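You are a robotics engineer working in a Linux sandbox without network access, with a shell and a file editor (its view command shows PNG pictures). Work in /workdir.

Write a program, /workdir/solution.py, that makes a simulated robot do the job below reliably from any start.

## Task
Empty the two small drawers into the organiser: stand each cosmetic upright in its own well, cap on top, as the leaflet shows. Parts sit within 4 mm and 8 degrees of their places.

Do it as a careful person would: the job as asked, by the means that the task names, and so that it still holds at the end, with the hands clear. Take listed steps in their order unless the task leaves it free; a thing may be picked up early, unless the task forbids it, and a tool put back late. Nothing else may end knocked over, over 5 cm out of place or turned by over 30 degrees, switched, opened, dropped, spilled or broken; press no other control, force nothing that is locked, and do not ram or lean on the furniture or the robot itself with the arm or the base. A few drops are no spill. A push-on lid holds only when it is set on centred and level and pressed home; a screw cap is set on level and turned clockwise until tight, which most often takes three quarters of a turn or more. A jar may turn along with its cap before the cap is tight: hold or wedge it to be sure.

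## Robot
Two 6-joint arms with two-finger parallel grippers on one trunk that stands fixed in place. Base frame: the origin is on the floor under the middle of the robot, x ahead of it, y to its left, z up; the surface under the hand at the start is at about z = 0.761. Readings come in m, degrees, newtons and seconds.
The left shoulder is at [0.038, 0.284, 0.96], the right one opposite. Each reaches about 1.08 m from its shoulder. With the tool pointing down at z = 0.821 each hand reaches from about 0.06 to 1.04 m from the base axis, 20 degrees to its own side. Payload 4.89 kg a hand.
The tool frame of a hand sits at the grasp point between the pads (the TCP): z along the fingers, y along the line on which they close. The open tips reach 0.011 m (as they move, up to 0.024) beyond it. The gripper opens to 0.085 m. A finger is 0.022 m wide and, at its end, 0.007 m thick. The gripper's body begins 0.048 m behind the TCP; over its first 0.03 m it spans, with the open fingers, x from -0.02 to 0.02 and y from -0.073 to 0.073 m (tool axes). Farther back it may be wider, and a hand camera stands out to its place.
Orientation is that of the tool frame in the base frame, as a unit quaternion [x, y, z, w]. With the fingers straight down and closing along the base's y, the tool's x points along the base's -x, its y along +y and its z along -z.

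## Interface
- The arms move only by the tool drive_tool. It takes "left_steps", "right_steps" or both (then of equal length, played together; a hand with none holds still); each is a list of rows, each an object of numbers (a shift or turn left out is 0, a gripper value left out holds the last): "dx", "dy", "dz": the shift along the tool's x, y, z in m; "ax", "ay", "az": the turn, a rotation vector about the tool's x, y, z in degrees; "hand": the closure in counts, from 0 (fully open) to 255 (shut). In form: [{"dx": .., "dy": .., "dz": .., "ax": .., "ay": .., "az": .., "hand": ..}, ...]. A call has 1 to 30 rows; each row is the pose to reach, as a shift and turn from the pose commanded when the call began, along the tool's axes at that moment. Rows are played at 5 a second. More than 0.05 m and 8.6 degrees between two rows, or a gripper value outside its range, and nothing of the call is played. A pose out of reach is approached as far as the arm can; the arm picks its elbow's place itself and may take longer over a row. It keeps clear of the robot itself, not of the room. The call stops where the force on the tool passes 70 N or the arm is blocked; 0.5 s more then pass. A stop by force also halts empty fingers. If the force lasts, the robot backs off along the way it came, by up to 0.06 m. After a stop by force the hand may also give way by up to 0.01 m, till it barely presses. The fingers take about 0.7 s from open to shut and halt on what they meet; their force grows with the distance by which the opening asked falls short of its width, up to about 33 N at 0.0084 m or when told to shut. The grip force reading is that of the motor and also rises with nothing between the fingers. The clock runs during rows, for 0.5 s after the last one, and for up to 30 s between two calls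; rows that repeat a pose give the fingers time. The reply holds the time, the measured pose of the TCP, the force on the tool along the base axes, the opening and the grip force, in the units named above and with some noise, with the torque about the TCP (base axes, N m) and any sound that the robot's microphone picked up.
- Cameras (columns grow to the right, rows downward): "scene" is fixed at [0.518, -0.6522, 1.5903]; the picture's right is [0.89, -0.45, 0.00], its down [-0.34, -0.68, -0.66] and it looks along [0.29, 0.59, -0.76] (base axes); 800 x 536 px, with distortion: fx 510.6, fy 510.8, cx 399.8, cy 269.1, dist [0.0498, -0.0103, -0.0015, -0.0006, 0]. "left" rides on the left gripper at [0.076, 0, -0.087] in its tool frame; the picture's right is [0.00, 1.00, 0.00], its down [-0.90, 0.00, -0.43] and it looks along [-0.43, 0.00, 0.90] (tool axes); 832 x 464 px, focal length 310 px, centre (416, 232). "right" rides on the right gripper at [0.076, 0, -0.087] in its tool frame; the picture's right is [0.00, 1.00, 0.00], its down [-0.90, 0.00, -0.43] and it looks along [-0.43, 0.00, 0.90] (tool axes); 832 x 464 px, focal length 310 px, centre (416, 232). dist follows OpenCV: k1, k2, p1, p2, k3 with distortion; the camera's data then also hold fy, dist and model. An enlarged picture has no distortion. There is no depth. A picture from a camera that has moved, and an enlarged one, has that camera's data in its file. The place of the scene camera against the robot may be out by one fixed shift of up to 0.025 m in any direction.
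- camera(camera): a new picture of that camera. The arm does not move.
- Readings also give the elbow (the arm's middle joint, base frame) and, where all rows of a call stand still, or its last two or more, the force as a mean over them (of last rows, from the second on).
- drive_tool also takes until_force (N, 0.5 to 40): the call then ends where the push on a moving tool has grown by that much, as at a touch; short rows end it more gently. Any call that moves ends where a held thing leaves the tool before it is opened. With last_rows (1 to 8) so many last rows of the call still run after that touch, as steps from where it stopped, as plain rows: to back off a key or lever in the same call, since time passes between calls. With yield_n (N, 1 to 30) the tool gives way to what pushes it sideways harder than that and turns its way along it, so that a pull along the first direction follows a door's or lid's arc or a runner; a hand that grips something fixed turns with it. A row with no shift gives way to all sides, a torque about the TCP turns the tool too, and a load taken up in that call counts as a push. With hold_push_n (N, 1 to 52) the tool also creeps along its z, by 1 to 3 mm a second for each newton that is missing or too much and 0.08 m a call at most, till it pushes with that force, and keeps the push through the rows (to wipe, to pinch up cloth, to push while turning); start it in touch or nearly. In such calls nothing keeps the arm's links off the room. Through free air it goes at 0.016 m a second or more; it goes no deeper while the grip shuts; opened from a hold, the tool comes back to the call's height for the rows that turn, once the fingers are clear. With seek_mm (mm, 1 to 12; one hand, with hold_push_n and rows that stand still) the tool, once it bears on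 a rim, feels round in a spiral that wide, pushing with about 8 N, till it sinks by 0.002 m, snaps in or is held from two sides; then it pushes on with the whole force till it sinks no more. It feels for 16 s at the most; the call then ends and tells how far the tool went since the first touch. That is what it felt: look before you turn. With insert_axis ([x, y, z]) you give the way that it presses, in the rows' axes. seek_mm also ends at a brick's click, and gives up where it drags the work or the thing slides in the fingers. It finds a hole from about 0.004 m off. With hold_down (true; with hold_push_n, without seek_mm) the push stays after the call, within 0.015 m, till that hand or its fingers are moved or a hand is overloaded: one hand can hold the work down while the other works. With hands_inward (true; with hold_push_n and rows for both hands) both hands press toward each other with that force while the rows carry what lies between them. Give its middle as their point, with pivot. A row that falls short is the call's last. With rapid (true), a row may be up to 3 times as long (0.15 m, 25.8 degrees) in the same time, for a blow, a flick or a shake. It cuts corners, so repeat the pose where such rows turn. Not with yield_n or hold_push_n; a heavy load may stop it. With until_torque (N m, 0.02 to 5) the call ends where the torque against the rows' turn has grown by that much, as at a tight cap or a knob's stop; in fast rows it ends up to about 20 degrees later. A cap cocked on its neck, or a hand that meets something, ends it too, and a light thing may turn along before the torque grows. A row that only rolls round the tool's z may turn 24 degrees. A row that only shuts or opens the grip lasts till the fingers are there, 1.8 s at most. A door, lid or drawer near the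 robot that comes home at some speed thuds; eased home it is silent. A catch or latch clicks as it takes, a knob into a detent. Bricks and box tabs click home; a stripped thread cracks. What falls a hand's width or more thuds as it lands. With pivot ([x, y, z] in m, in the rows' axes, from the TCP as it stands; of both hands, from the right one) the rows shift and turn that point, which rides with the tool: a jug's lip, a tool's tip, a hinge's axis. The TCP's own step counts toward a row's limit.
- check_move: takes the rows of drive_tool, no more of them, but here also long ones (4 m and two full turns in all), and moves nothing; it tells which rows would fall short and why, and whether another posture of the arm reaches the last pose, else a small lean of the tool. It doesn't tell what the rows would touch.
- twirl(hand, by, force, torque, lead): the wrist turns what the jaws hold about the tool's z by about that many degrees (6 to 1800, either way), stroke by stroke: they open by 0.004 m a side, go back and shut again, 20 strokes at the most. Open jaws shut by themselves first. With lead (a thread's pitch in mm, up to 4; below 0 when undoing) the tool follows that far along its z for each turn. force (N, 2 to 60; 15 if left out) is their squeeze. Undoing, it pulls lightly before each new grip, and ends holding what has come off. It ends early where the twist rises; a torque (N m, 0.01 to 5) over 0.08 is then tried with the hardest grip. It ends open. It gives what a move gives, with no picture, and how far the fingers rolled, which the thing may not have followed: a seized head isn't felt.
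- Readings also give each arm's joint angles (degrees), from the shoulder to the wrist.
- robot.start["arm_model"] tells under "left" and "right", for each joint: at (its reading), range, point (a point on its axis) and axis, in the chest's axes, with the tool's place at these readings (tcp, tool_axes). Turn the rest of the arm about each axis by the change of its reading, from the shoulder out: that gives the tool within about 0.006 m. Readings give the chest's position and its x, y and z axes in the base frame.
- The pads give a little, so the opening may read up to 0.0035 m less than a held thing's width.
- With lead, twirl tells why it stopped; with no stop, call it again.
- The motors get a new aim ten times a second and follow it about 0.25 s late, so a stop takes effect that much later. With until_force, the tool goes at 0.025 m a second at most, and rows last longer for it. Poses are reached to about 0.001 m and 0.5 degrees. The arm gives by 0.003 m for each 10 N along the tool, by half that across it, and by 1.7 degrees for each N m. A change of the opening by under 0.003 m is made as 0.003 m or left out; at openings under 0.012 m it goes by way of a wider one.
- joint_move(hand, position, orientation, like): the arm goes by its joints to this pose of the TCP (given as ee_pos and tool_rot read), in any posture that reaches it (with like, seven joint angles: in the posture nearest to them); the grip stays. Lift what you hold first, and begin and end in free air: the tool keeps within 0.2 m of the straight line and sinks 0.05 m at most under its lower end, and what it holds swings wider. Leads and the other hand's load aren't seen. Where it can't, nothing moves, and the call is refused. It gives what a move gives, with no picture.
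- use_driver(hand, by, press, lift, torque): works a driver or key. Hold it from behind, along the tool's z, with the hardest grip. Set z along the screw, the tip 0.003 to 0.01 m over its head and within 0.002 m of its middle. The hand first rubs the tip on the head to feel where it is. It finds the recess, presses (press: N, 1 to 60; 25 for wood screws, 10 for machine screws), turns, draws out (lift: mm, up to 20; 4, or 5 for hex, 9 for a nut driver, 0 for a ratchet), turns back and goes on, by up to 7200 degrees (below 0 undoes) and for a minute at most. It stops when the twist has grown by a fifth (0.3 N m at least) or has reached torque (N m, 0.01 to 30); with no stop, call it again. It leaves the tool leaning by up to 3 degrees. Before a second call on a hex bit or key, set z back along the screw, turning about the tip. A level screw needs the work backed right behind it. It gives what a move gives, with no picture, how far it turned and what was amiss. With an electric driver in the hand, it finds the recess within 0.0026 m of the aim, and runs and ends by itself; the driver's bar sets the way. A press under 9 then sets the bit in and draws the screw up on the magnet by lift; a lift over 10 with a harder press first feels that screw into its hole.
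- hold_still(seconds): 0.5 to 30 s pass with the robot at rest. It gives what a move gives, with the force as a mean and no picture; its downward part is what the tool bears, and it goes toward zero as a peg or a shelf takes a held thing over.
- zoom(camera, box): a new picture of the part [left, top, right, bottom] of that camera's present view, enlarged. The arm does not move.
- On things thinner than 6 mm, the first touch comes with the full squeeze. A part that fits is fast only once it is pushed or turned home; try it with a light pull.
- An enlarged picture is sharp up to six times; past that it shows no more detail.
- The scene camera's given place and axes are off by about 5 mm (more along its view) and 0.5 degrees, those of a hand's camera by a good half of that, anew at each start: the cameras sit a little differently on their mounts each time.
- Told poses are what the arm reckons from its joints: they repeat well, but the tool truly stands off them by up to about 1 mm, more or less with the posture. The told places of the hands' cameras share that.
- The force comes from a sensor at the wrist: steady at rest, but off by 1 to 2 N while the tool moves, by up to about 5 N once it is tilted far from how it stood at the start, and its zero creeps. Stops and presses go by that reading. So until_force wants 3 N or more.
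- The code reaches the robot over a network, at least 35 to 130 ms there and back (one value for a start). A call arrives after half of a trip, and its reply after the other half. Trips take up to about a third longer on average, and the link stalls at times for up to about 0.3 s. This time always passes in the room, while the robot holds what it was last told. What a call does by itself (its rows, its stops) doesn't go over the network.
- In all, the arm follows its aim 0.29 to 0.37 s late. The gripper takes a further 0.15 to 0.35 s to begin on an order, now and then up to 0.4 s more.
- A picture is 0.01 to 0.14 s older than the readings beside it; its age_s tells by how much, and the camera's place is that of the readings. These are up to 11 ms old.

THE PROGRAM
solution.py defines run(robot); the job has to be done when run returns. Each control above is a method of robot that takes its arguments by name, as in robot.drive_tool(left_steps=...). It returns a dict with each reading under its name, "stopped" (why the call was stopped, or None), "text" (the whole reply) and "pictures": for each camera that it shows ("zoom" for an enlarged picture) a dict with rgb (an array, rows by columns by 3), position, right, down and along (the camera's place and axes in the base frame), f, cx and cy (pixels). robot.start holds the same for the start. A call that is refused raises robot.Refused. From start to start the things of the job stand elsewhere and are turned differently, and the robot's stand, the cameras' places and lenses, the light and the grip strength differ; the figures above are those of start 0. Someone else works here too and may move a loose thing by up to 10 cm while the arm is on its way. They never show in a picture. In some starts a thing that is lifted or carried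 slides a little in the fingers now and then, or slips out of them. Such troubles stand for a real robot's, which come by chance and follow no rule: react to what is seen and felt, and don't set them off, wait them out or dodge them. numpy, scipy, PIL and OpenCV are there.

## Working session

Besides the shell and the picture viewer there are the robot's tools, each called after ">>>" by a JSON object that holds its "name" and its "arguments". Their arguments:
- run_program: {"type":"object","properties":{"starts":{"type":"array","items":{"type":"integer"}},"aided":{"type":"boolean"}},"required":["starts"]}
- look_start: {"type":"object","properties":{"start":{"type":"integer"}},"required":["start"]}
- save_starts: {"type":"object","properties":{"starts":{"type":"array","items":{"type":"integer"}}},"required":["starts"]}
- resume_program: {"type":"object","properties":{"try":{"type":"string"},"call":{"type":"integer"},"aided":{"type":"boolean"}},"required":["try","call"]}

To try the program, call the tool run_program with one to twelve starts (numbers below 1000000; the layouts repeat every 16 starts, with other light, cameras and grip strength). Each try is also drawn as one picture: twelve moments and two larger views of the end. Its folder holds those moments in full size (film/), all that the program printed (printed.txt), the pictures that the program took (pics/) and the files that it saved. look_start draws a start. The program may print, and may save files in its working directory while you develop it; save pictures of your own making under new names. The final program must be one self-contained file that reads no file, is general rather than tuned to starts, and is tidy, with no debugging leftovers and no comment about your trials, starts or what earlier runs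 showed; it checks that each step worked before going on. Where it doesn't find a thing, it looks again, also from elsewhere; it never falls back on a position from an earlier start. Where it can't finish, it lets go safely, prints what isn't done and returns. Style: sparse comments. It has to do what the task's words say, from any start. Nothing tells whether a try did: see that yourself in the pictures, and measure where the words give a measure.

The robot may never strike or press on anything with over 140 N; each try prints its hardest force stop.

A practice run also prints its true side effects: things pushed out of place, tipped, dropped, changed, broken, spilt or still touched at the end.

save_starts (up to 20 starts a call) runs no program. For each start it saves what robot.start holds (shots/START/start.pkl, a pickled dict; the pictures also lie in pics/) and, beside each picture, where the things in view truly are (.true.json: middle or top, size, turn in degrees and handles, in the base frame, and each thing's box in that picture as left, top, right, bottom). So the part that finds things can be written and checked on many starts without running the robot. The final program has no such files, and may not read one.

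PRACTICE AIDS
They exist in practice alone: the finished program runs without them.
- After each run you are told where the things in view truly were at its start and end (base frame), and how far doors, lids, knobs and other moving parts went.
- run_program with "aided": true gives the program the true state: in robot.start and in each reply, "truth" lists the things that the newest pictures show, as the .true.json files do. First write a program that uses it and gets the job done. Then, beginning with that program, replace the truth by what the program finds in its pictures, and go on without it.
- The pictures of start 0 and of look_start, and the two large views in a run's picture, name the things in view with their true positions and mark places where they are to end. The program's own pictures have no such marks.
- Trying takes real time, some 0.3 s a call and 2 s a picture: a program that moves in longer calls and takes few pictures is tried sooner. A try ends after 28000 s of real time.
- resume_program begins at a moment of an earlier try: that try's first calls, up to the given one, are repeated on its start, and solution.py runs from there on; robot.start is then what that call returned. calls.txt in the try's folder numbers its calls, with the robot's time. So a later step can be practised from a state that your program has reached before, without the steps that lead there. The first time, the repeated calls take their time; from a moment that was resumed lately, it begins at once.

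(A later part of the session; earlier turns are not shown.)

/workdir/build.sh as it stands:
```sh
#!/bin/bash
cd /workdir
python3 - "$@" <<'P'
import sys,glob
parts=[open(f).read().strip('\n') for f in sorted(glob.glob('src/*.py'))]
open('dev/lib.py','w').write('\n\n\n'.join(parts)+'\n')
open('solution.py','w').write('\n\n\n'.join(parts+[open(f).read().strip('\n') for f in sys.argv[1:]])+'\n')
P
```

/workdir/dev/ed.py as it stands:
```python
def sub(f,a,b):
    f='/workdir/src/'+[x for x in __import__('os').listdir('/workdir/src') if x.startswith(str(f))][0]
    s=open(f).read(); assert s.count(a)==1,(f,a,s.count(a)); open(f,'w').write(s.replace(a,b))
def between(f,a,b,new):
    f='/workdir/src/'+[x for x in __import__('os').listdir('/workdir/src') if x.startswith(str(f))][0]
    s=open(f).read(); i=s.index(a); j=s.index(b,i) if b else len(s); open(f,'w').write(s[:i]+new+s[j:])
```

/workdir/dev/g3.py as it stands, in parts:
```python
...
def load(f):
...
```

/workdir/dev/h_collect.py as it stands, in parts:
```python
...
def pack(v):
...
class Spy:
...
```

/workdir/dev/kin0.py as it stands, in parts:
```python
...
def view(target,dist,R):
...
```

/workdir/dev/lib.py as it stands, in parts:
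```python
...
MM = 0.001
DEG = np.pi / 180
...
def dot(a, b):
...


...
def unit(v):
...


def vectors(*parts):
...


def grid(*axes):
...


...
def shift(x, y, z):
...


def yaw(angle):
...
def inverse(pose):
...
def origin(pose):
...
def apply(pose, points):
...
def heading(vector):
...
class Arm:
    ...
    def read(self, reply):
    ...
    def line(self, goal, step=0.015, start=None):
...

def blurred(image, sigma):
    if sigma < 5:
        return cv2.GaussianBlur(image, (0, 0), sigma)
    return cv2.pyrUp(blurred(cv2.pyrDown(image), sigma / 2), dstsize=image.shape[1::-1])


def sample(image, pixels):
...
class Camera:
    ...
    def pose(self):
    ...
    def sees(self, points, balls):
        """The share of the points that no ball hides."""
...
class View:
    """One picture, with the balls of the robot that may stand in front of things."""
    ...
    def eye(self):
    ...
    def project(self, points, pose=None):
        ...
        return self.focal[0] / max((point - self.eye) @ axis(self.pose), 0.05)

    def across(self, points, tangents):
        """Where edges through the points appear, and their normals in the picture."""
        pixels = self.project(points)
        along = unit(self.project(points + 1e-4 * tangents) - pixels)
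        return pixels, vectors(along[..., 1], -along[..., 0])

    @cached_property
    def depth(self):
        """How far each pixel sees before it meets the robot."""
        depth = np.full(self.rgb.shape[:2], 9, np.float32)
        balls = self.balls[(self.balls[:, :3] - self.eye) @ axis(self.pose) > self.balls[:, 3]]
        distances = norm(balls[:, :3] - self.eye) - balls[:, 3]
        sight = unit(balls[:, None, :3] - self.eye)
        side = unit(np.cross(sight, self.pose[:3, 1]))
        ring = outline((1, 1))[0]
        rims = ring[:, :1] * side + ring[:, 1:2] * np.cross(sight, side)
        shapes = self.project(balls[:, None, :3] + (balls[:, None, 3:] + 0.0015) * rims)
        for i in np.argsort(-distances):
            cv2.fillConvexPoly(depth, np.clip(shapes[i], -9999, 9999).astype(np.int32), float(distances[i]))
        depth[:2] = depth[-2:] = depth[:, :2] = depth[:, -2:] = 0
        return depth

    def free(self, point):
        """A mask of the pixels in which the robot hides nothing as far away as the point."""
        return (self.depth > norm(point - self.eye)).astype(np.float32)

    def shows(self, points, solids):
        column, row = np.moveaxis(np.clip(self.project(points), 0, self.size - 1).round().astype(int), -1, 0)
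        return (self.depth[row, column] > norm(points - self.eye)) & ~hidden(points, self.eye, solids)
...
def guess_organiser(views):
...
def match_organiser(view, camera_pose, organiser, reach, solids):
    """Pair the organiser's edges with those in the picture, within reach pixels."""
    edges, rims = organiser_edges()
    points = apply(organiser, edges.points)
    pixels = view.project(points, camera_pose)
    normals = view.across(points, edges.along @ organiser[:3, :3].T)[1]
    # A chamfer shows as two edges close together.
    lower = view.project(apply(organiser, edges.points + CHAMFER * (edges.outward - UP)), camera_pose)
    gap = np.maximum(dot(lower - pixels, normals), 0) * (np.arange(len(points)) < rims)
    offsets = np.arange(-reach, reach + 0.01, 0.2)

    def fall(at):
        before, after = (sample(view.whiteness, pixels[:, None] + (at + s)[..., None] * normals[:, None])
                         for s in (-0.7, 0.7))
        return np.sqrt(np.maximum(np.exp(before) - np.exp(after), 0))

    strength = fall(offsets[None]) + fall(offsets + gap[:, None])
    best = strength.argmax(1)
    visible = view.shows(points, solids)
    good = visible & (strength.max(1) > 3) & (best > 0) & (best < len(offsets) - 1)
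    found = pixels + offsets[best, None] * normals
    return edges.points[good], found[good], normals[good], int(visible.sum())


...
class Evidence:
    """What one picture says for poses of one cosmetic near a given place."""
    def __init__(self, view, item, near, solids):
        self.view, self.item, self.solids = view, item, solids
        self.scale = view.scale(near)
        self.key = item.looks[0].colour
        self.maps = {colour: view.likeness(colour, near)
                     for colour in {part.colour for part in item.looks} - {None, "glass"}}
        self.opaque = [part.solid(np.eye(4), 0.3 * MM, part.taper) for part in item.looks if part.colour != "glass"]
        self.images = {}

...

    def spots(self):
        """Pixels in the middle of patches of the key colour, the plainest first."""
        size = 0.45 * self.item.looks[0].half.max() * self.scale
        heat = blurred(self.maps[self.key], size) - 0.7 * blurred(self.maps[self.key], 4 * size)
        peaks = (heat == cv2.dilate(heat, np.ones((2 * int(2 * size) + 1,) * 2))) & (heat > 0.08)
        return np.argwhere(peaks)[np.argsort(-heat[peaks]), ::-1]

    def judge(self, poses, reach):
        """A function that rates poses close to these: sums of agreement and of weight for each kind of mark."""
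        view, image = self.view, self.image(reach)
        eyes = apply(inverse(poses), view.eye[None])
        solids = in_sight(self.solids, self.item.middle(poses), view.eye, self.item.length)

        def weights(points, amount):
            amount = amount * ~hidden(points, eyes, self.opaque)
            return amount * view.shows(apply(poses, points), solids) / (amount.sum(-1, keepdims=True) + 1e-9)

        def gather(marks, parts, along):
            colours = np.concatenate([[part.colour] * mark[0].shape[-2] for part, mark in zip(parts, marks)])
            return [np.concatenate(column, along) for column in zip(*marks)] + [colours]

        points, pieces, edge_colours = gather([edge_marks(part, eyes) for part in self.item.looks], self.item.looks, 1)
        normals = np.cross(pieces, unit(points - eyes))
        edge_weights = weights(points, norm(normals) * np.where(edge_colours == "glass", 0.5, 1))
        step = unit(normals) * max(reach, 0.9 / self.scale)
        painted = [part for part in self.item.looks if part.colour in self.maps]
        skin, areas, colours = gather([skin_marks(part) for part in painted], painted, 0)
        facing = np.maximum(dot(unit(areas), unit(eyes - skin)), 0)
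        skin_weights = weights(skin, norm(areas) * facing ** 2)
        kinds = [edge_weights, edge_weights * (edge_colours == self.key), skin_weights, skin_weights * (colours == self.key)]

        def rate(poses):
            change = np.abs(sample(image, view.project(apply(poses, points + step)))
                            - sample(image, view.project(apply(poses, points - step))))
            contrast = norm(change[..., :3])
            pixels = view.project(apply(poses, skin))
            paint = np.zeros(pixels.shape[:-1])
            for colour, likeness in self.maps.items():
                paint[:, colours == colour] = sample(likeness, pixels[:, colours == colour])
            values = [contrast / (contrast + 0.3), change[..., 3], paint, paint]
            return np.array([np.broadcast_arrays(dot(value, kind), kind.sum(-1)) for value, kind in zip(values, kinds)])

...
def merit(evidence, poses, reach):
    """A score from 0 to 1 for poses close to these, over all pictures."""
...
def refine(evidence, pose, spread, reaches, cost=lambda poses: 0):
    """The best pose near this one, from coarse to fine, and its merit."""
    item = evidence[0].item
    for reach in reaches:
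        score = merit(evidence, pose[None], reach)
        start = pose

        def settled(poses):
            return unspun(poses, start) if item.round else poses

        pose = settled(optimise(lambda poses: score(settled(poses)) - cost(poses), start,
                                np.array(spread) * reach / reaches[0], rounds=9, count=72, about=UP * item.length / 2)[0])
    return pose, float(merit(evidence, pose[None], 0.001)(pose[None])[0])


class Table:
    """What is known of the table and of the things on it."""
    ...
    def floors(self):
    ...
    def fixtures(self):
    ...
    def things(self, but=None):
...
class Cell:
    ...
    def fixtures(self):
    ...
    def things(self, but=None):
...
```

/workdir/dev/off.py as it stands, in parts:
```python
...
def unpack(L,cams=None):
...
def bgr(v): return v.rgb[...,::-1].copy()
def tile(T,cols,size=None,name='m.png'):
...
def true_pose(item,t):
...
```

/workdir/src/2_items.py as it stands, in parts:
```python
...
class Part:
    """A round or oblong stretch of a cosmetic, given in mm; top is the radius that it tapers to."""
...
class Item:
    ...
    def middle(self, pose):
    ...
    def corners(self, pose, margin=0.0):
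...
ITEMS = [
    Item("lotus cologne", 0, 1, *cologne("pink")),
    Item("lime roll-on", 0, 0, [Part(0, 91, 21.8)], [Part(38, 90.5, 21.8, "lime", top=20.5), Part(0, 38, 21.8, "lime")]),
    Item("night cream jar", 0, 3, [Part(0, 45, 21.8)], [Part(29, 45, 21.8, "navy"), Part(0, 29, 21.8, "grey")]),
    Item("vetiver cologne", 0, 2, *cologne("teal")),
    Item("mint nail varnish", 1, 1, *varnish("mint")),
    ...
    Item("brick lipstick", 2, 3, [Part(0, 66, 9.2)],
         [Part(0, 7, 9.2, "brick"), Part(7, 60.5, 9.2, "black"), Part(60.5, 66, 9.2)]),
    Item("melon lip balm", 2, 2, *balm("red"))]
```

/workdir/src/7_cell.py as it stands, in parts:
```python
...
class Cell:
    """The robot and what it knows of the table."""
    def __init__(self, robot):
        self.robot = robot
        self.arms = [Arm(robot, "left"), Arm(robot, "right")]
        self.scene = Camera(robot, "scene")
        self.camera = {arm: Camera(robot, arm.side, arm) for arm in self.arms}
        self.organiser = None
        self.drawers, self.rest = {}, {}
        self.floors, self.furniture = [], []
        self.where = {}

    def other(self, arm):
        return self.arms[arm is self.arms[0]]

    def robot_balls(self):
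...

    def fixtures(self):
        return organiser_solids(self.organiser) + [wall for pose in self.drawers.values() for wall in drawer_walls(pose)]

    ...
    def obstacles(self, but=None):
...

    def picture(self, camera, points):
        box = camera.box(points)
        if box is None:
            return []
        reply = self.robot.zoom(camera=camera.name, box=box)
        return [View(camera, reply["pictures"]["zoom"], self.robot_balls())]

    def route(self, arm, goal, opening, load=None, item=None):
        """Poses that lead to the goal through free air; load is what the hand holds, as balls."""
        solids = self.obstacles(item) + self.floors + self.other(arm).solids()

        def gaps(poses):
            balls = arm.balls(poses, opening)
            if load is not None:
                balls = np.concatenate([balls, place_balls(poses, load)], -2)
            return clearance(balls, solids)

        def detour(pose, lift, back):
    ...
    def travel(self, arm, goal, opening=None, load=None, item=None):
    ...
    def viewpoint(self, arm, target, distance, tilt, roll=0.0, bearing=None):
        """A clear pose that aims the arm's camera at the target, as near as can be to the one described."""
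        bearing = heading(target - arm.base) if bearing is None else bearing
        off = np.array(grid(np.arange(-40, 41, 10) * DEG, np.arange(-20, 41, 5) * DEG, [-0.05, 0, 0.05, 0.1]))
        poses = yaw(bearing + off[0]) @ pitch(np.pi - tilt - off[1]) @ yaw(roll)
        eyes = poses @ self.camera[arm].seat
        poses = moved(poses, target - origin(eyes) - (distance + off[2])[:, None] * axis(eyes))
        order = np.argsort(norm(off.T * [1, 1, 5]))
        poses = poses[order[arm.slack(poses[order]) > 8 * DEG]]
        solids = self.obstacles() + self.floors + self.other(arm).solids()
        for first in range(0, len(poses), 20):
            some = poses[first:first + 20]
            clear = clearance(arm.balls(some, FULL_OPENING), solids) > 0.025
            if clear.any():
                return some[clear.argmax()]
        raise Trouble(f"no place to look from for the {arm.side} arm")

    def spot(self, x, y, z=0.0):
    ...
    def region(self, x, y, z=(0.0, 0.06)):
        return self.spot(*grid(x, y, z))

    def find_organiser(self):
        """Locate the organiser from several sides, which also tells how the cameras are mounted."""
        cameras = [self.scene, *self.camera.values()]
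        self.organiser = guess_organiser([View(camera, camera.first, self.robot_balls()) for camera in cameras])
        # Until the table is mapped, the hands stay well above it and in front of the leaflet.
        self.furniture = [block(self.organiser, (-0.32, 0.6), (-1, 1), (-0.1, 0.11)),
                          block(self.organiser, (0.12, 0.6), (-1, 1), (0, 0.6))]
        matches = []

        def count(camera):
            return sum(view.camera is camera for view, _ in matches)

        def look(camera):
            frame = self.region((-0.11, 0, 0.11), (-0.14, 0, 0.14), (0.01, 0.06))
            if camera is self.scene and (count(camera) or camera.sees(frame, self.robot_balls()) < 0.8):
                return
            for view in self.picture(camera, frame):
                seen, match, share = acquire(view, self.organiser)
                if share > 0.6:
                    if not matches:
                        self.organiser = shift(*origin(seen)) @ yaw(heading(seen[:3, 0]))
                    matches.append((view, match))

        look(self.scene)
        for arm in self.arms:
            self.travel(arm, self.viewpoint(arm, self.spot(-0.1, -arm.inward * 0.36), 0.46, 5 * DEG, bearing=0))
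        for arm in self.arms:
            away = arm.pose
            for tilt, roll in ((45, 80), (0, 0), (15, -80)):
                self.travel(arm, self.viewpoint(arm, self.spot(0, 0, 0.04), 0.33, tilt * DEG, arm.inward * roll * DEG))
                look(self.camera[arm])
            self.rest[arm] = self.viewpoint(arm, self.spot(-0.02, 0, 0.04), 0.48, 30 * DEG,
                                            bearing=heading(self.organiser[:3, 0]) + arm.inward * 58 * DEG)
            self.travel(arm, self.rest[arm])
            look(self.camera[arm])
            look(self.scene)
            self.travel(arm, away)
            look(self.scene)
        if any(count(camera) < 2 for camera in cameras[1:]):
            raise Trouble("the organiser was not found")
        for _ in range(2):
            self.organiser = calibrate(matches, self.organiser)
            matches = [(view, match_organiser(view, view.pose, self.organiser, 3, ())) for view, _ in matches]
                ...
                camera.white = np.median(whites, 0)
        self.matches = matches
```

View /workdir/m.png

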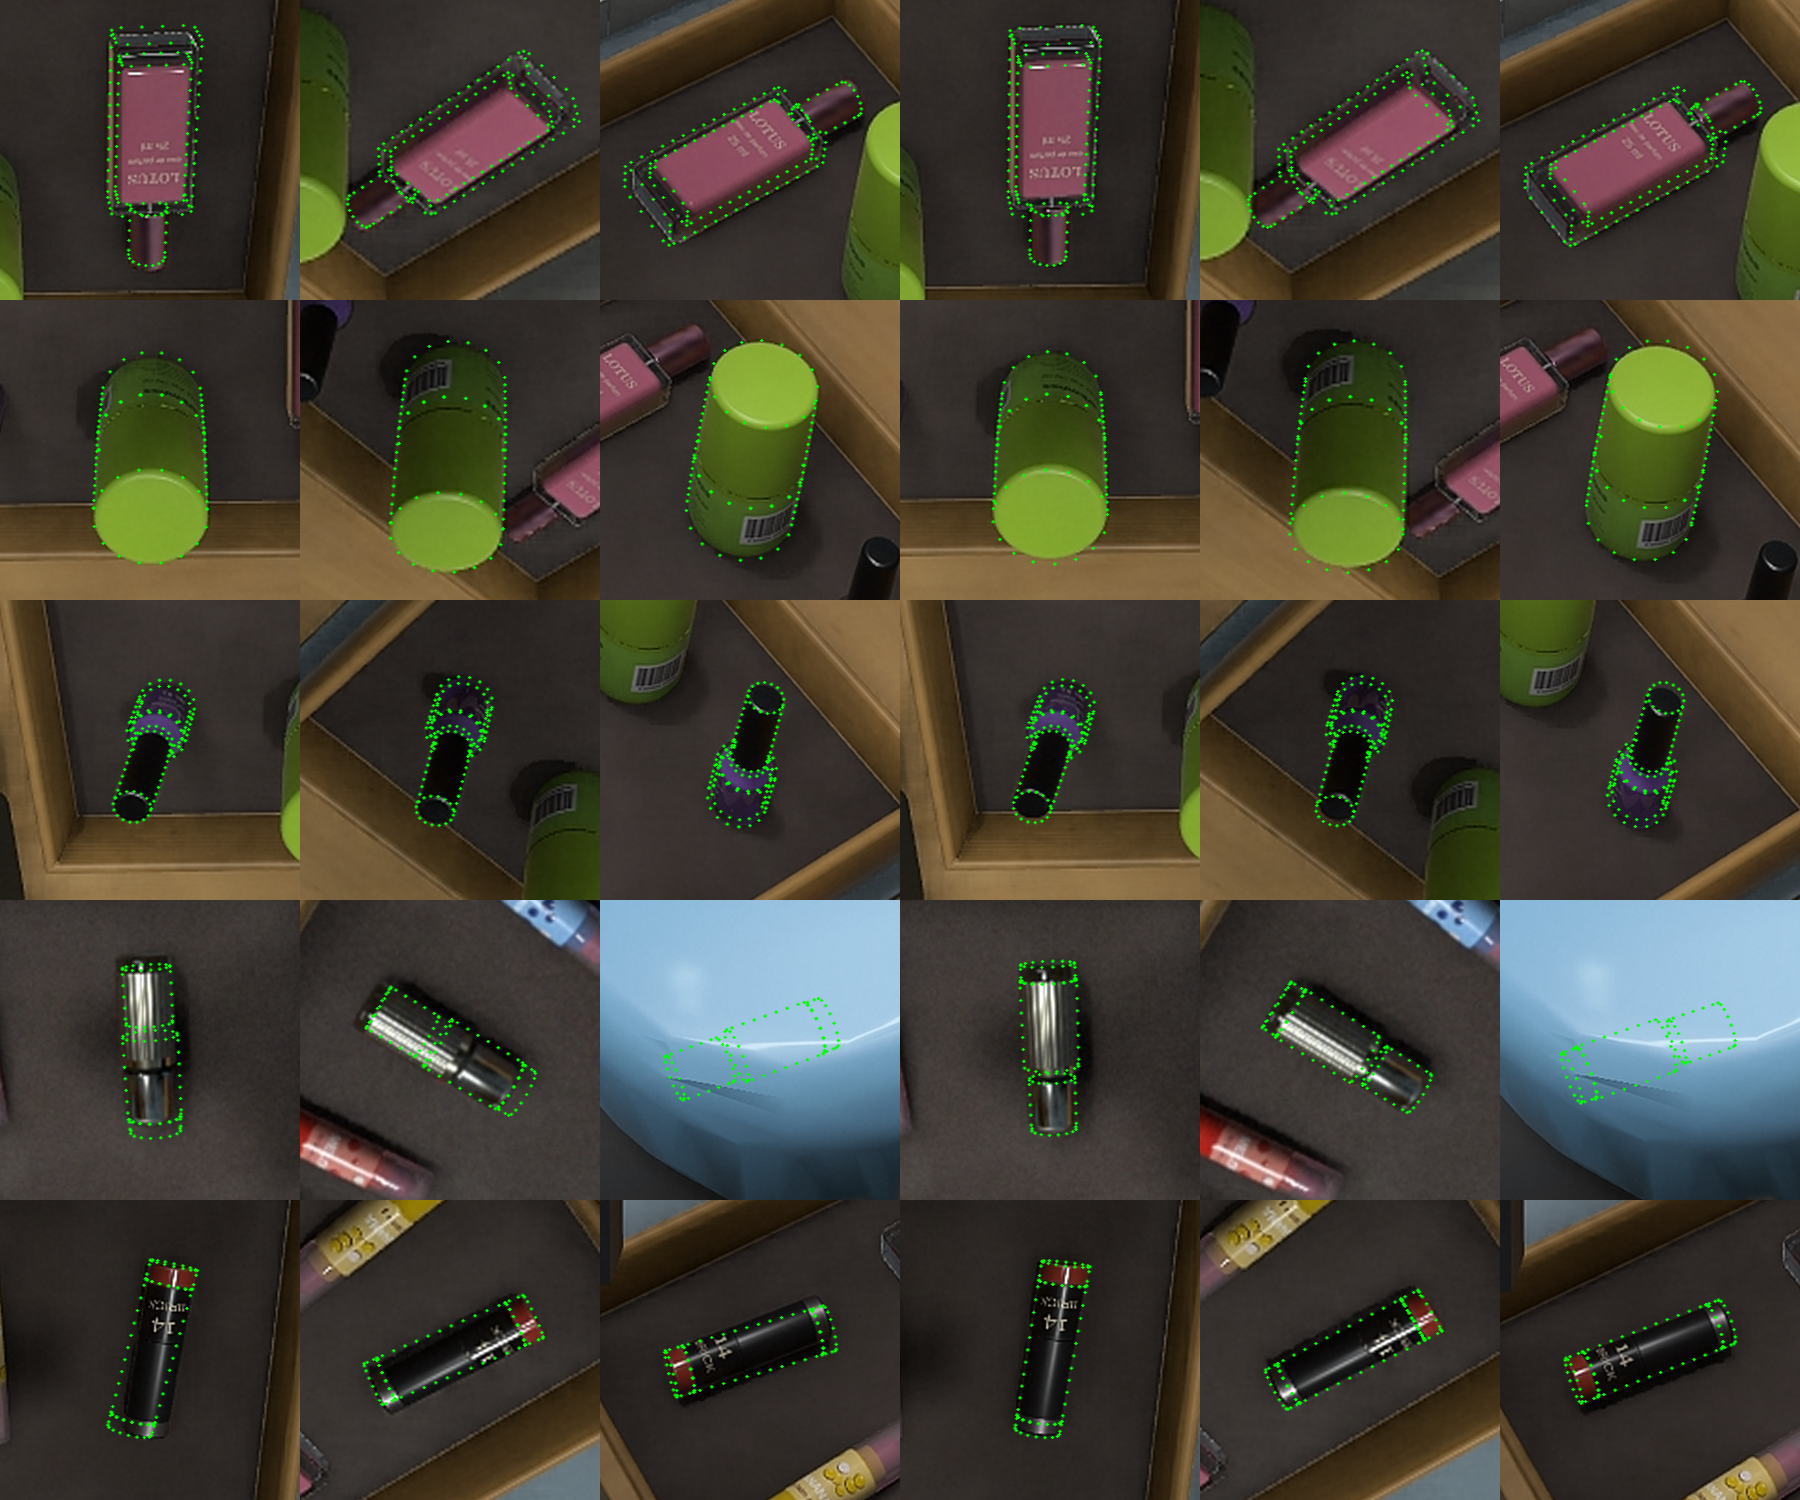

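```bash
cd /workdir && python3 - <<'E'
import sys; sys.path.insert(0,'dev')
from ed import *
sub(4,'''    @cached_property
    def hsv(self):''','''    @cached_property
    def edge_gaps(self):
        """Distances to the nearest edge, in one map below the other for each direction of edge."""
        image = np.sqrt(blurred(self.rgb.astype(np.float32), 1.1) + 8)
        dx, dy = (cv2.Sobel(image, cv2.CV_32F, *order, scale=100) for order in ((1, 0), (0, 1)))
        facing = np.arctan2(2 * dot(dx, dy), dot(dx, dx) - dot(dy, dy))
        size = np.sqrt(dot(dx, dx) + dot(dy, dy))
        grain = max(np.percentile(size[::3, ::3], 35), 10)
        edges = cv2.Canny(np.int16(size * np.cos(facing / 2)), np.int16(size * np.sin(facing / 2)),
                          2.4 * grain, 4.5 * grain, L2gradient=True) > 0
        return np.vstack([cv2.distanceTransform(np.uint8(~edges | (np.cos(facing - angle) < 0.75)), cv2.DIST_L2, 3)
                          for angle in np.arange(EDGE_WAYS, dtype=np.float32) * 2 * np.pi / EDGE_WAYS])

    @cached_property
    def hsv(self):''')
sub(4,'def blurred(','EDGE_WAYS = 12\n\n\ndef blurred(')
between(6,'        self.images = {}','    def spots','\n')
sub(6,'view, image = self.view, self.image(reach)','view = self.view')
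between(6,'        step = unit(normals)','        painted =','''        step = unit(normals) * max(reach, 1.2 * MM)
        across = view.project(apply(poses, points + step)) - view.project(apply(poses, points))
        layer = vectors(0, (heading(across) * EDGE_WAYS / np.pi).round() % EDGE_WAYS * view.size[1])
''')
between(6,'            change = np.abs','            pixels = view','''            gaps = sample(view.edge_gaps, view.project(apply(poses, points)) + layer) / max(reach * self.scale, 1)
            inner, outer = (sample(self.maps[self.key], view.project(apply(poses, points + s))) for s in (step, -step))
''')
sub(6,'[contrast / (contrast + 0.3), change[..., 3], paint, paint]','[1 / (1 + gaps ** 2), np.abs(inner - outer), paint, paint]')
sub(6,"merit(evidence, pose[None], 0.001)","merit(evidence, pose[None], 0.0007)")
sub(2,"Part(60.5, 66, 9.2)]","Part(60.5, 66, 9.2)]")
E
./build.sh dev/h_collect.py; python3 dev/t7.py '1*'; cat > dev/t9.py <<'E'
from off import *
T=[]
for s in (19,25):
  D=pickle.load(open(glob.glob(f'runs/00[67]_start{s}/survey.pkl')[0],'rb'))
  for v in unpack(D['left'][:1]+D['right'][2:]):
    g=v.edge_gaps.reshape(12,*v.rgb.shape[:2]).min(0); im=bgr(v); im[g==0]=(0,255,0); T.append(cv2.resize(im,(936,560)))
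tile(T,2)
E
python3 dev/t9.py
```

```text
17 lotu 0.59 3.2 1|lime 0.65 1.2 0|nigh 0.65 1.2 0|veti 0.53 2.2 2|mint 0.55 1.3 0|lila 0.58 2.3 0|musk 0.43 5.1 179|apri 0.57 1.3 0|blue 0.69 0.5 1|bana 0.69 0.9 0|bric 0.59 0.9 1|melo 0.66 1.0 1| 
   false 0.21 0.17 0.33 0.14 0.19 0.15 0.47 0.41 0.21 0.19 0.48 0.42  22
19 lotu 0.60 2.3 1|lime 0.66 1.9 0|nigh 0.64 1.4 0|veti 0.57 2.5 1|mint 0.47 1.0 0|lila 0.59 1.1 0|musk 0.39 5.5 180|apri 0.62 1.3 0|blue 0.72 0.5 1|bana 0.70 1.3 0|bric 0.62 0.9 0|melo 0.68 1.2 1| 
   false 0.35 0.24 0.31 0.09 0.13 0.19 0.49 0.44 0.14 0.25 0.49 0.33  21
```

View /workdir/m.png

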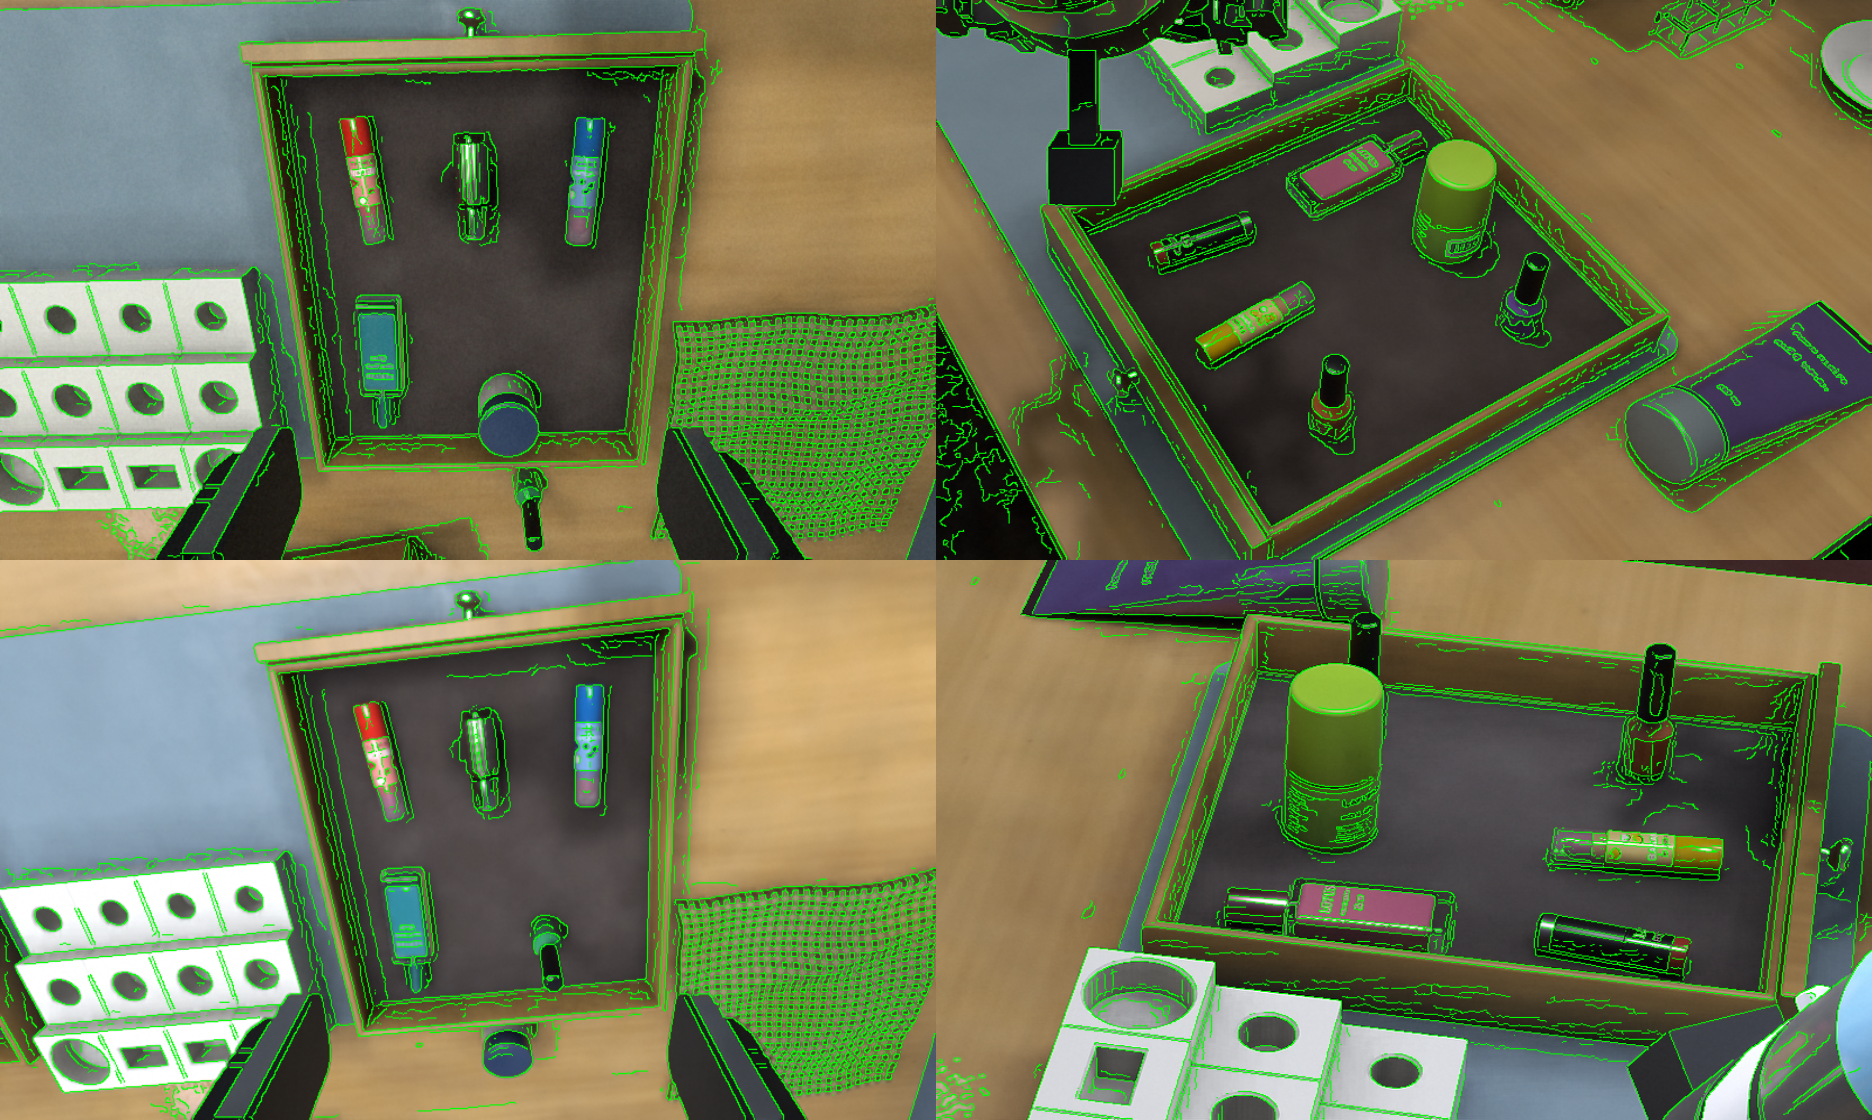

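```bash
cd /workdir && python3 - <<'E'
import sys; sys.path.insert(0,'dev')
from ed import *
between(7,'        self.organiser = None','    def other','''        self.table = Table(guess_organiser([View(camera, camera.first, self.robot_balls())
                                            for camera in (self.scene, *self.camera.values())]))
        self.rest, self.away = {}, {}

''')
between(7,'    def fixtures','    def picture','')
between(7,'    def spot','    def find_organiser','')
between(7,'        self.organiser = guess','        matches = []','        table = self.table\n')
s=open('src/7_cell.py').read()
s=s.replace('self.obstacles(item) + self.floors','self.table.obstacles(item) + self.table.floors()').replace('self.obstacles() + self.floors','self.table.obstacles() + self.table.floors()').replace('self.organiser','table.organiser').replace('self.region','table.region').replace('self.spot','table.spot')
s=s.replace('away = arm.pose','self.away[arm] = arm.pose').replace('self.travel(arm, away)','self.travel(arm, self.away[arm])').replace('        self.matches = matches\n','')
open('src/7_cell.py','w').write(s)
s=open('dev/h_collect.py').read()
open('dev/h_base.py','w').write(s[:s.index('def run')])
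E
cat > dev/h_close.py <<'E'
def run(robot):
    robot=Spy(robot); c=Cell(robot); c.find_organiser(); tb=c.table
    out={'org':tb.organiser}
    def shoot(cam,arm):
        for it in ITEMS:
            if it.name not in robot.truth: continue
            m=np.array(robot.truth[it.name]['centre'])
            pts=m+vectors(*grid(*[(-.04,.04)]*3))
            if (m[1]>tb.organiser[1,3])==(arm.side=='left') and cam.sees(m[None],c.robot_balls())>.5: out.setdefault(it.name,[]).extend(pack(v) for v in c.picture(cam,pts))
    for arm in c.arms:
        s=-arm.inward
        for tilt,b in ((-10,0),(20,-s*55),(25,s*35)):
            c.travel(arm,c.viewpoint(arm,tb.spot(-0.04,s*0.27),0.36,tilt*DEG,0,b*DEG)); robot.camera(camera=arm.side); shoot(c.camera[arm],arm)
        c.travel(arm,c.viewpoint(arm,tb.spot(-0.15,s*0.1),0.46,5*DEG,0,0)); shoot(c.scene,arm)
        c.travel(arm,c.away[arm])
    out['truth']=robot.truth
    pickle.dump(out,open('close.pkl','wb')); print(robot.start['arm_model']['left']['range'])
E
./build.sh dev/h_base.py dev/h_close.py
```

```text
(no output)
```

>>> {"name": "run_program", "arguments": {"starts": [17,23,27,28], "aided": true}}

```text
start 17: the program ran to its end; ended at 73 s after 85 calls; force stops 0; side effects: none; picture: runs/008_start17/film.png
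truly, at the start (base frame, m): cosmetics organiser middle [0.916, -0.074, 0.802], turned -85.0 degrees; banana lip balm middle [0.806, -0.356, 0.789], turned -81.0 degrees; blueberry lip balm middle [0.751, 0.257, 0.789], turned -88.0 degrees; melon lip balm middle [0.761, 0.111, 0.789], turned -80.0 degrees; brick lipstick middle [0.802, -0.285, 0.789], turned -91.0 degrees; lilac nail varnish middle [0.95, -0.42, 0.818], turned -115.0 degrees; mint nail varnish middle [0.848, 0.206, 0.818], turned -69.0 degrees; apricot nail varnish middle [0.816, -0.432, 0.818], turned -65.0 degrees; musk oil roller middle [0.759, 0.182, 0.79], turned -84.0 degrees; lime roll-on middle [0.945, -0.345, 0.825], turned -115.0 degrees; lotus cologne middle [0.923, -0.272, 0.788], turned -83.0 degrees; vetiver cologne middle [0.888, 0.121, 0.788], turned -87.0 degrees; night cream jar middle [0.885, 0.271, 0.802], turned -40.0 degrees; small drawer middle [0.81, 0.189, 0.797], turned -85.0 degrees; small drawer middle [0.86, -0.353, 0.797], turned -85.0 degrees
truly, at the end (base frame, m): cosmetics organiser middle [0.916, -0.074, 0.802], turned -85.0 degrees; banana lip balm middle [0.806, -0.356, 0.789], turned -81.0 degrees; blueberry lip balm middle [0.751, 0.257, 0.789], turned -88.0 degrees; melon lip balm middle [0.761, 0.111, 0.789], turned -80.0 degrees; brick lipstick middle [0.802, -0.285, 0.789], turned -91.0 degrees; lilac nail varnish middle [0.95, -0.42, 0.818], turned -115.0 degrees; mint nail varnish middle [0.848, 0.206, 0.818], turned -69.0 degrees; apricot nail varnish middle [0.816, -0.432, 0.818], turned -65.0 degrees; musk oil roller middle [0.759, 0.182, 0.79], turned -84.0 degrees; lime roll-on middle [0.945, -0.345, 0.825], turned -115.0 degrees; lotus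 cologne middle [0.923, -0.272, 0.788], turned -83.0 degrees; vetiver cologne middle [0.888, 0.121, 0.788], turned -87.0 degrees; night cream jar middle [0.885, 0.271, 0.802], turned -40.0 degrees; small drawer middle [0.86, -0.353, 0.797], turned -85.0 degrees; small drawer middle [0.81, 0.189, 0.797], turned -85.0 degrees; face wash tube cap middle [0.957, -0.527, 0.8], turned 93.0 degrees
[[-170.0, 170.0], [-95.0, 112.0], [0.0, 0.0], [2.0, 164.0], [-66.0, 273.0], [-170.0, 170.0], [-175.0, 175.0]]

start 23: the program ran to its end; ended at 79 s after 82 calls; force stops 0; side effects: none; picture: runs/008_start23/film.png
truly, at the start (base frame, m): cosmetics organiser middle [0.9, -0.078, 0.795], turned -94.0 degrees; banana lip balm middle [0.744, -0.337, 0.781], turned -90.0 degrees; blueberry lip balm middle [0.792, 0.276, 0.781], turned -97.0 degrees; melon lip balm middle [0.777, 0.13, 0.781], turned -89.0 degrees; brick lipstick middle [0.753, -0.266, 0.781], turned -100.0 degrees; lilac nail varnish middle [0.876, -0.424, 0.811], turned -124.0 degrees; mint nail varnish middle [0.952, 0.23, 0.811], turned -69.0 degrees; apricot nail varnish middle [0.742, -0.414, 0.811], turned -74.0 degrees; musk oil roller middle [0.788, 0.201, 0.783], turned -93.0 degrees; lime roll-on middle [0.884, -0.35, 0.817], turned -124.0 degrees; lotus cologne middle [0.874, -0.274, 0.781], turned -92.0 degrees; vetiver cologne middle [0.905, 0.119, 0.781], turned -96.0 degrees; night cream jar middle [0.892, 0.275, 0.795], turned -125.0 degrees; small drawer middle [0.798, -0.343, 0.79], turned -94.0 degrees; small drawer middle [0.839, 0.199, 0.79], turned -94.0 degrees; grey work board middle [0.823, -0.072, 0.764], turned -94.0 degrees
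truly, at the end (base frame, m): cosmetics organiser middle [0.9, -0.078, 0.795], turned -94.0 degrees; banana lip balm middle [0.744, -0.337, 0.781], turned -90.0 degrees; blueberry lip balm middle [0.792, 0.276, 0.781], turned -97.0 degrees; melon lip balm middle [0.777, 0.13, 0.781], turned -89.0 degrees; brick lipstick middle [0.753, -0.266, 0.781], turned -100.0 degrees; lilac nail varnish middle [0.876, -0.424, 0.811], turned -124.0 degrees; mint nail varnish middle [0.952, 0.23, 0.811], turned -69.0 degrees; apricot nail varnish middle [0.742, -0.414, 0.811], turned -74.0 degrees; musk oil roller middle [0.788, 0.201, 0.783], turned -93.0 degrees; lime roll-on middle [0.884, -0.35, 0.817], turned -124.0 degrees; lotus cologne middle [0.874, -0.274, 0.781], turned -92.0 degrees; vetiver cologne middle [0.905, 0.119, 0.781], turned -96.0 degrees; night cream jar middle [0.892, 0.275, 0.795], turned -125.0 degrees; small drawer middle [0.839, 0.199, 0.79], turned -94.0 degrees; small drawer middle [0.798, -0.343, 0.79], turned -94.0 degrees; face wash tube cap middle [0.865, -0.531, 0.793], turned 84.0 degrees
[[-170.0, 170.0], [-95.0, 112.0], [0.0, 0.0], [2.0, 164.0], [-66.0, 273.0], [-170.0, 170.0], [-175.0, 175.0]]

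start 27: the program ran to its end; ended at 72 s after 85 calls; force stops 0; side effects: none; picture: runs/008_start27/film.png
truly, at the start (base frame, m): cosmetics organiser middle [0.892, -0.066, 0.799], turned -94.0 degrees; banana lip balm middle [0.737, -0.327, 0.785], turned -90.0 degrees; blueberry lip balm middle [0.782, 0.287, 0.785], turned -97.0 degrees; melon lip balm middle [0.768, 0.141, 0.785], turned -89.0 degrees; brick lipstick middle [0.745, -0.256, 0.785], turned -100.0 degrees; lilac nail varnish middle [0.87, -0.413, 0.815], turned -124.0 degrees; mint nail varnish middle [0.942, 0.221, 0.815], turned -178.0 degrees; apricot nail varnish middle [0.735, -0.403, 0.815], turned -74.0 degrees; musk oil roller middle [0.778, 0.212, 0.787], turned -93.0 degrees; lime roll-on middle [0.877, -0.338, 0.821], turned -124.0 degrees; lotus cologne middle [0.866, -0.262, 0.785], turned -92.0 degrees; vetiver cologne middle [0.896, 0.131, 0.785], turned -96.0 degrees; night cream jar middle [0.876, 0.25, 0.798], turned 89.0 degrees; small drawer middle [0.829, 0.211, 0.794], turned -94.0 degrees; small drawer middle [0.791, -0.332, 0.794], turned -94.0 degrees; grey work board middle [0.814, -0.061, 0.768], turned -94.0 degrees
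truly, at the end (base frame, m): cosmetics organiser middle [0.892, -0.066, 0.799], turned -94.0 degrees; banana lip balm middle [0.737, -0.327, 0.785], turned -90.0 degrees; blueberry lip balm middle [0.782, 0.287, 0.785], turned -97.0 degrees; melon lip balm middle [0.768, 0.141, 0.785], turned -89.0 degrees; brick lipstick middle [0.745, -0.256, 0.785], turned -100.0 degrees; lilac nail varnish middle [0.87, -0.413, 0.815], turned -124.0 degrees; mint nail varnish middle [0.942, 0.221, 0.815], turned -178.0 degrees; apricot nail varnish middle [0.735, -0.403, 0.815], turned -74.0 degrees; musk oil roller middle [0.778, 0.212, 0.787], turned -93.0 degrees; lime roll-on middle [0.877, -0.338, 0.821], turned -124.0 degrees; lotus cologne middle [0.866, -0.262, 0.785], turned -92.0 degrees; vetiver cologne middle [0.896, 0.131, 0.785], turned -96.0 degrees; night cream jar middle [0.876, 0.25, 0.798], turned 89.0 degrees; small drawer middle [0.829, 0.211, 0.794], turned -94.0 degrees; small drawer middle [0.791, -0.332, 0.794], turned -94.0 degrees; face wash tube cap middle [0.859, -0.519, 0.797], turned 84.0 degrees
[[-170.0, 170.0], [-95.0, 112.0], [0.0, 0.0], [2.0, 164.0], [-66.0, 273.0], [-170.0, 170.0], [-175.0, 175.0]]

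start 28: the program ran to its end; ended at 74 s after 85 calls; force stops 0; side effects: none; picture: runs/008_start28/film.png
truly, at the start (base frame, m): cosmetics organiser middle [0.905, -0.058, 0.8], turned -86.0 degrees; banana lip balm middle [0.789, -0.337, 0.786], turned -82.0 degrees; blueberry lip balm middle [0.747, 0.277, 0.786], turned -89.0 degrees; melon lip balm middle [0.753, 0.13, 0.786], turned -81.0 degrees; brick lipstick middle [0.786, -0.266, 0.786], turned -92.0 degrees; lilac nail varnish middle [0.932, -0.404, 0.816], turned -116.0 degrees; mint nail varnish middle [0.874, 0.191, 0.816], turned -156.0 degrees; apricot nail varnish middle [0.797, -0.414, 0.816], turned -66.0 degrees; musk oil roller middle [0.753, 0.201, 0.788], turned -85.0 degrees; lime roll-on middle [0.928, -0.329, 0.822], turned -116.0 degrees; lotus cologne middle [0.907, -0.256, 0.786], turned -84.0 degrees; vetiver cologne middle [0.881, 0.138, 0.786], turned -88.0 degrees; night cream jar middle [0.912, 0.296, 0.8], turned -64.0 degrees; small drawer middle [0.804, 0.207, 0.795], turned -86.0 degrees; small drawer middle [0.843, -0.335, 0.795], turned -86.0 degrees; grey work board middle [0.827, -0.064, 0.769], turned -86.0 degrees
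truly, at the end (base frame, m): cosmetics organiser middle [0.905, -0.058, 0.8], turned -86.0 degrees; banana lip balm middle [0.789, -0.337, 0.786], turned -82.0 degrees; blueberry lip balm middle [0.747, 0.277, 0.786], turned -89.0 degrees; melon lip balm middle [0.753, 0.13, 0.786], turned -81.0 degrees; brick lipstick middle [0.786, -0.266, 0.786], turned -92.0 degrees; lilac nail varnish middle [0.932, -0.404, 0.816], turned -116.0 degrees; mint nail varnish middle [0.874, 0.191, 0.816], turned -156.0 degrees; apricot nail varnish middle [0.797, -0.414, 0.816], turned -66.0 degrees; musk oil roller middle [0.753, 0.201, 0.788], turned -85.0 degrees; lime roll-on middle [0.928, -0.329, 0.822], turned -116.0 degrees; lotus cologne middle [0.907, -0.256, 0.786], turned -84.0 degrees; vetiver cologne middle [0.881, 0.138, 0.786], turned -88.0 degrees; night cream jar middle [0.912, 0.296, 0.8], turned -64.0 degrees; small drawer middle [0.843, -0.335, 0.795], turned -86.0 degrees; small drawer middle [0.804, 0.207, 0.795], turned -86.0 degrees; face wash tube cap middle [0.953, -0.521, 0.798], turned 92.0 degrees
[[-170.0, 170.0], [-95.0, 112.0], [0.0, 0.0], [2.0, 164.0], [-66.0, 273.0], [-170.0, 170.0], [-175.0, 175.0]]
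```

```bash
cd /workdir && cat > dev/t10.py <<'E'
from off import *
# fit poses in close-ups, cache; draw profile images
C={}
for f in sorted(glob.glob('runs/008*/close.pkl')):
    D=pickle.load(open(f,'rb')); org=D['org']; tr=D['truth']; tb=Table(org); s=''
    for k,t in tr.items():
        if 'small drawer' in k: tb.drawers[k]=shift(*t['centre'][:2],org[2,3]+.005)@yaw((t['yaw']+90)*DEG)@shift(.0125,0,0)
    for it in ITEMS: tb.where[it]=true_pose(it,tr[it.name])
    for it in ITEMS:
        V=unpack(D[it.name]); P=tb.where[it]; ev=[Evidence(v,it,it.middle(P),tb.fixtures()+tb.things(it)) for v in V]
        p,val=refine(ev,P,[.001,.001,.0005,0,0,1*DEG],(.001,.0005)); s+=f'{it.name[:4]} {val:.2f} {np.round((it.middle(p)-it.middle(P))*1e3,1)}|'
        C.setdefault(it.name,[]).append((V,P,p))
    print(s,(origin(org)+[0,0,.028]-tr['cosmetics organiser']['centre'])*1e3)
T=[]; k=9
for it in ITEMS:
    if it.name[:4] in ('veti','lila','apri','bana','melo'): continue
    w=27 if it.half[1]>.02 else 20 if it.half[1]>.015 else 15
    Z,Y=np.meshgrid(np.arange(103*k,-4*k,-1)/k*MM,np.arange(-w*k,w*k)/k*MM,indexing='ij'); L=[]
    for V,P,p in C[it.name]:
        for v in V:
            e=apply(inverse(p),v.eye[None])[0]; q=p@yaw(heading(e)) if it.round else P
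            d=unit(e-[0,0,it.length/2]); L.append((abs(d[2]) if it.round else 1-abs(d[0]),sample(v.rgb,v.project(apply(q,vectors(0,Y,Z).reshape(-1,3))).reshape(*Z.shape,2)),v.shows(it.corners(p),[]).all()))
    L=sorted([l for l in L if l[2]],key=lambda l:l[0]); im=L[0][1][...,::-1]; im=np.uint8(255*(im/255)**.7).copy(); print(it.name,np.arcsin(L[0][0])/DEG)
    for z in range(0,101,5):
        cv2.line(im,(0,(103-z)*k),(14,(103-z)*k),(0,255,255)); cv2.circle(im,(w*k,(103-z)*k),1,(0,255,255))
        if z%10==0: cv2.putText(im,str(z),(0,(103-z)*k-2),0,.35,(0,255,255))
    T.append(im)
cv2.imwrite('m.png',np.hstack(T))
E
python3 dev/t10.py
```

```text
bash:  2360 Killed                     python3 dev/t10.py
```

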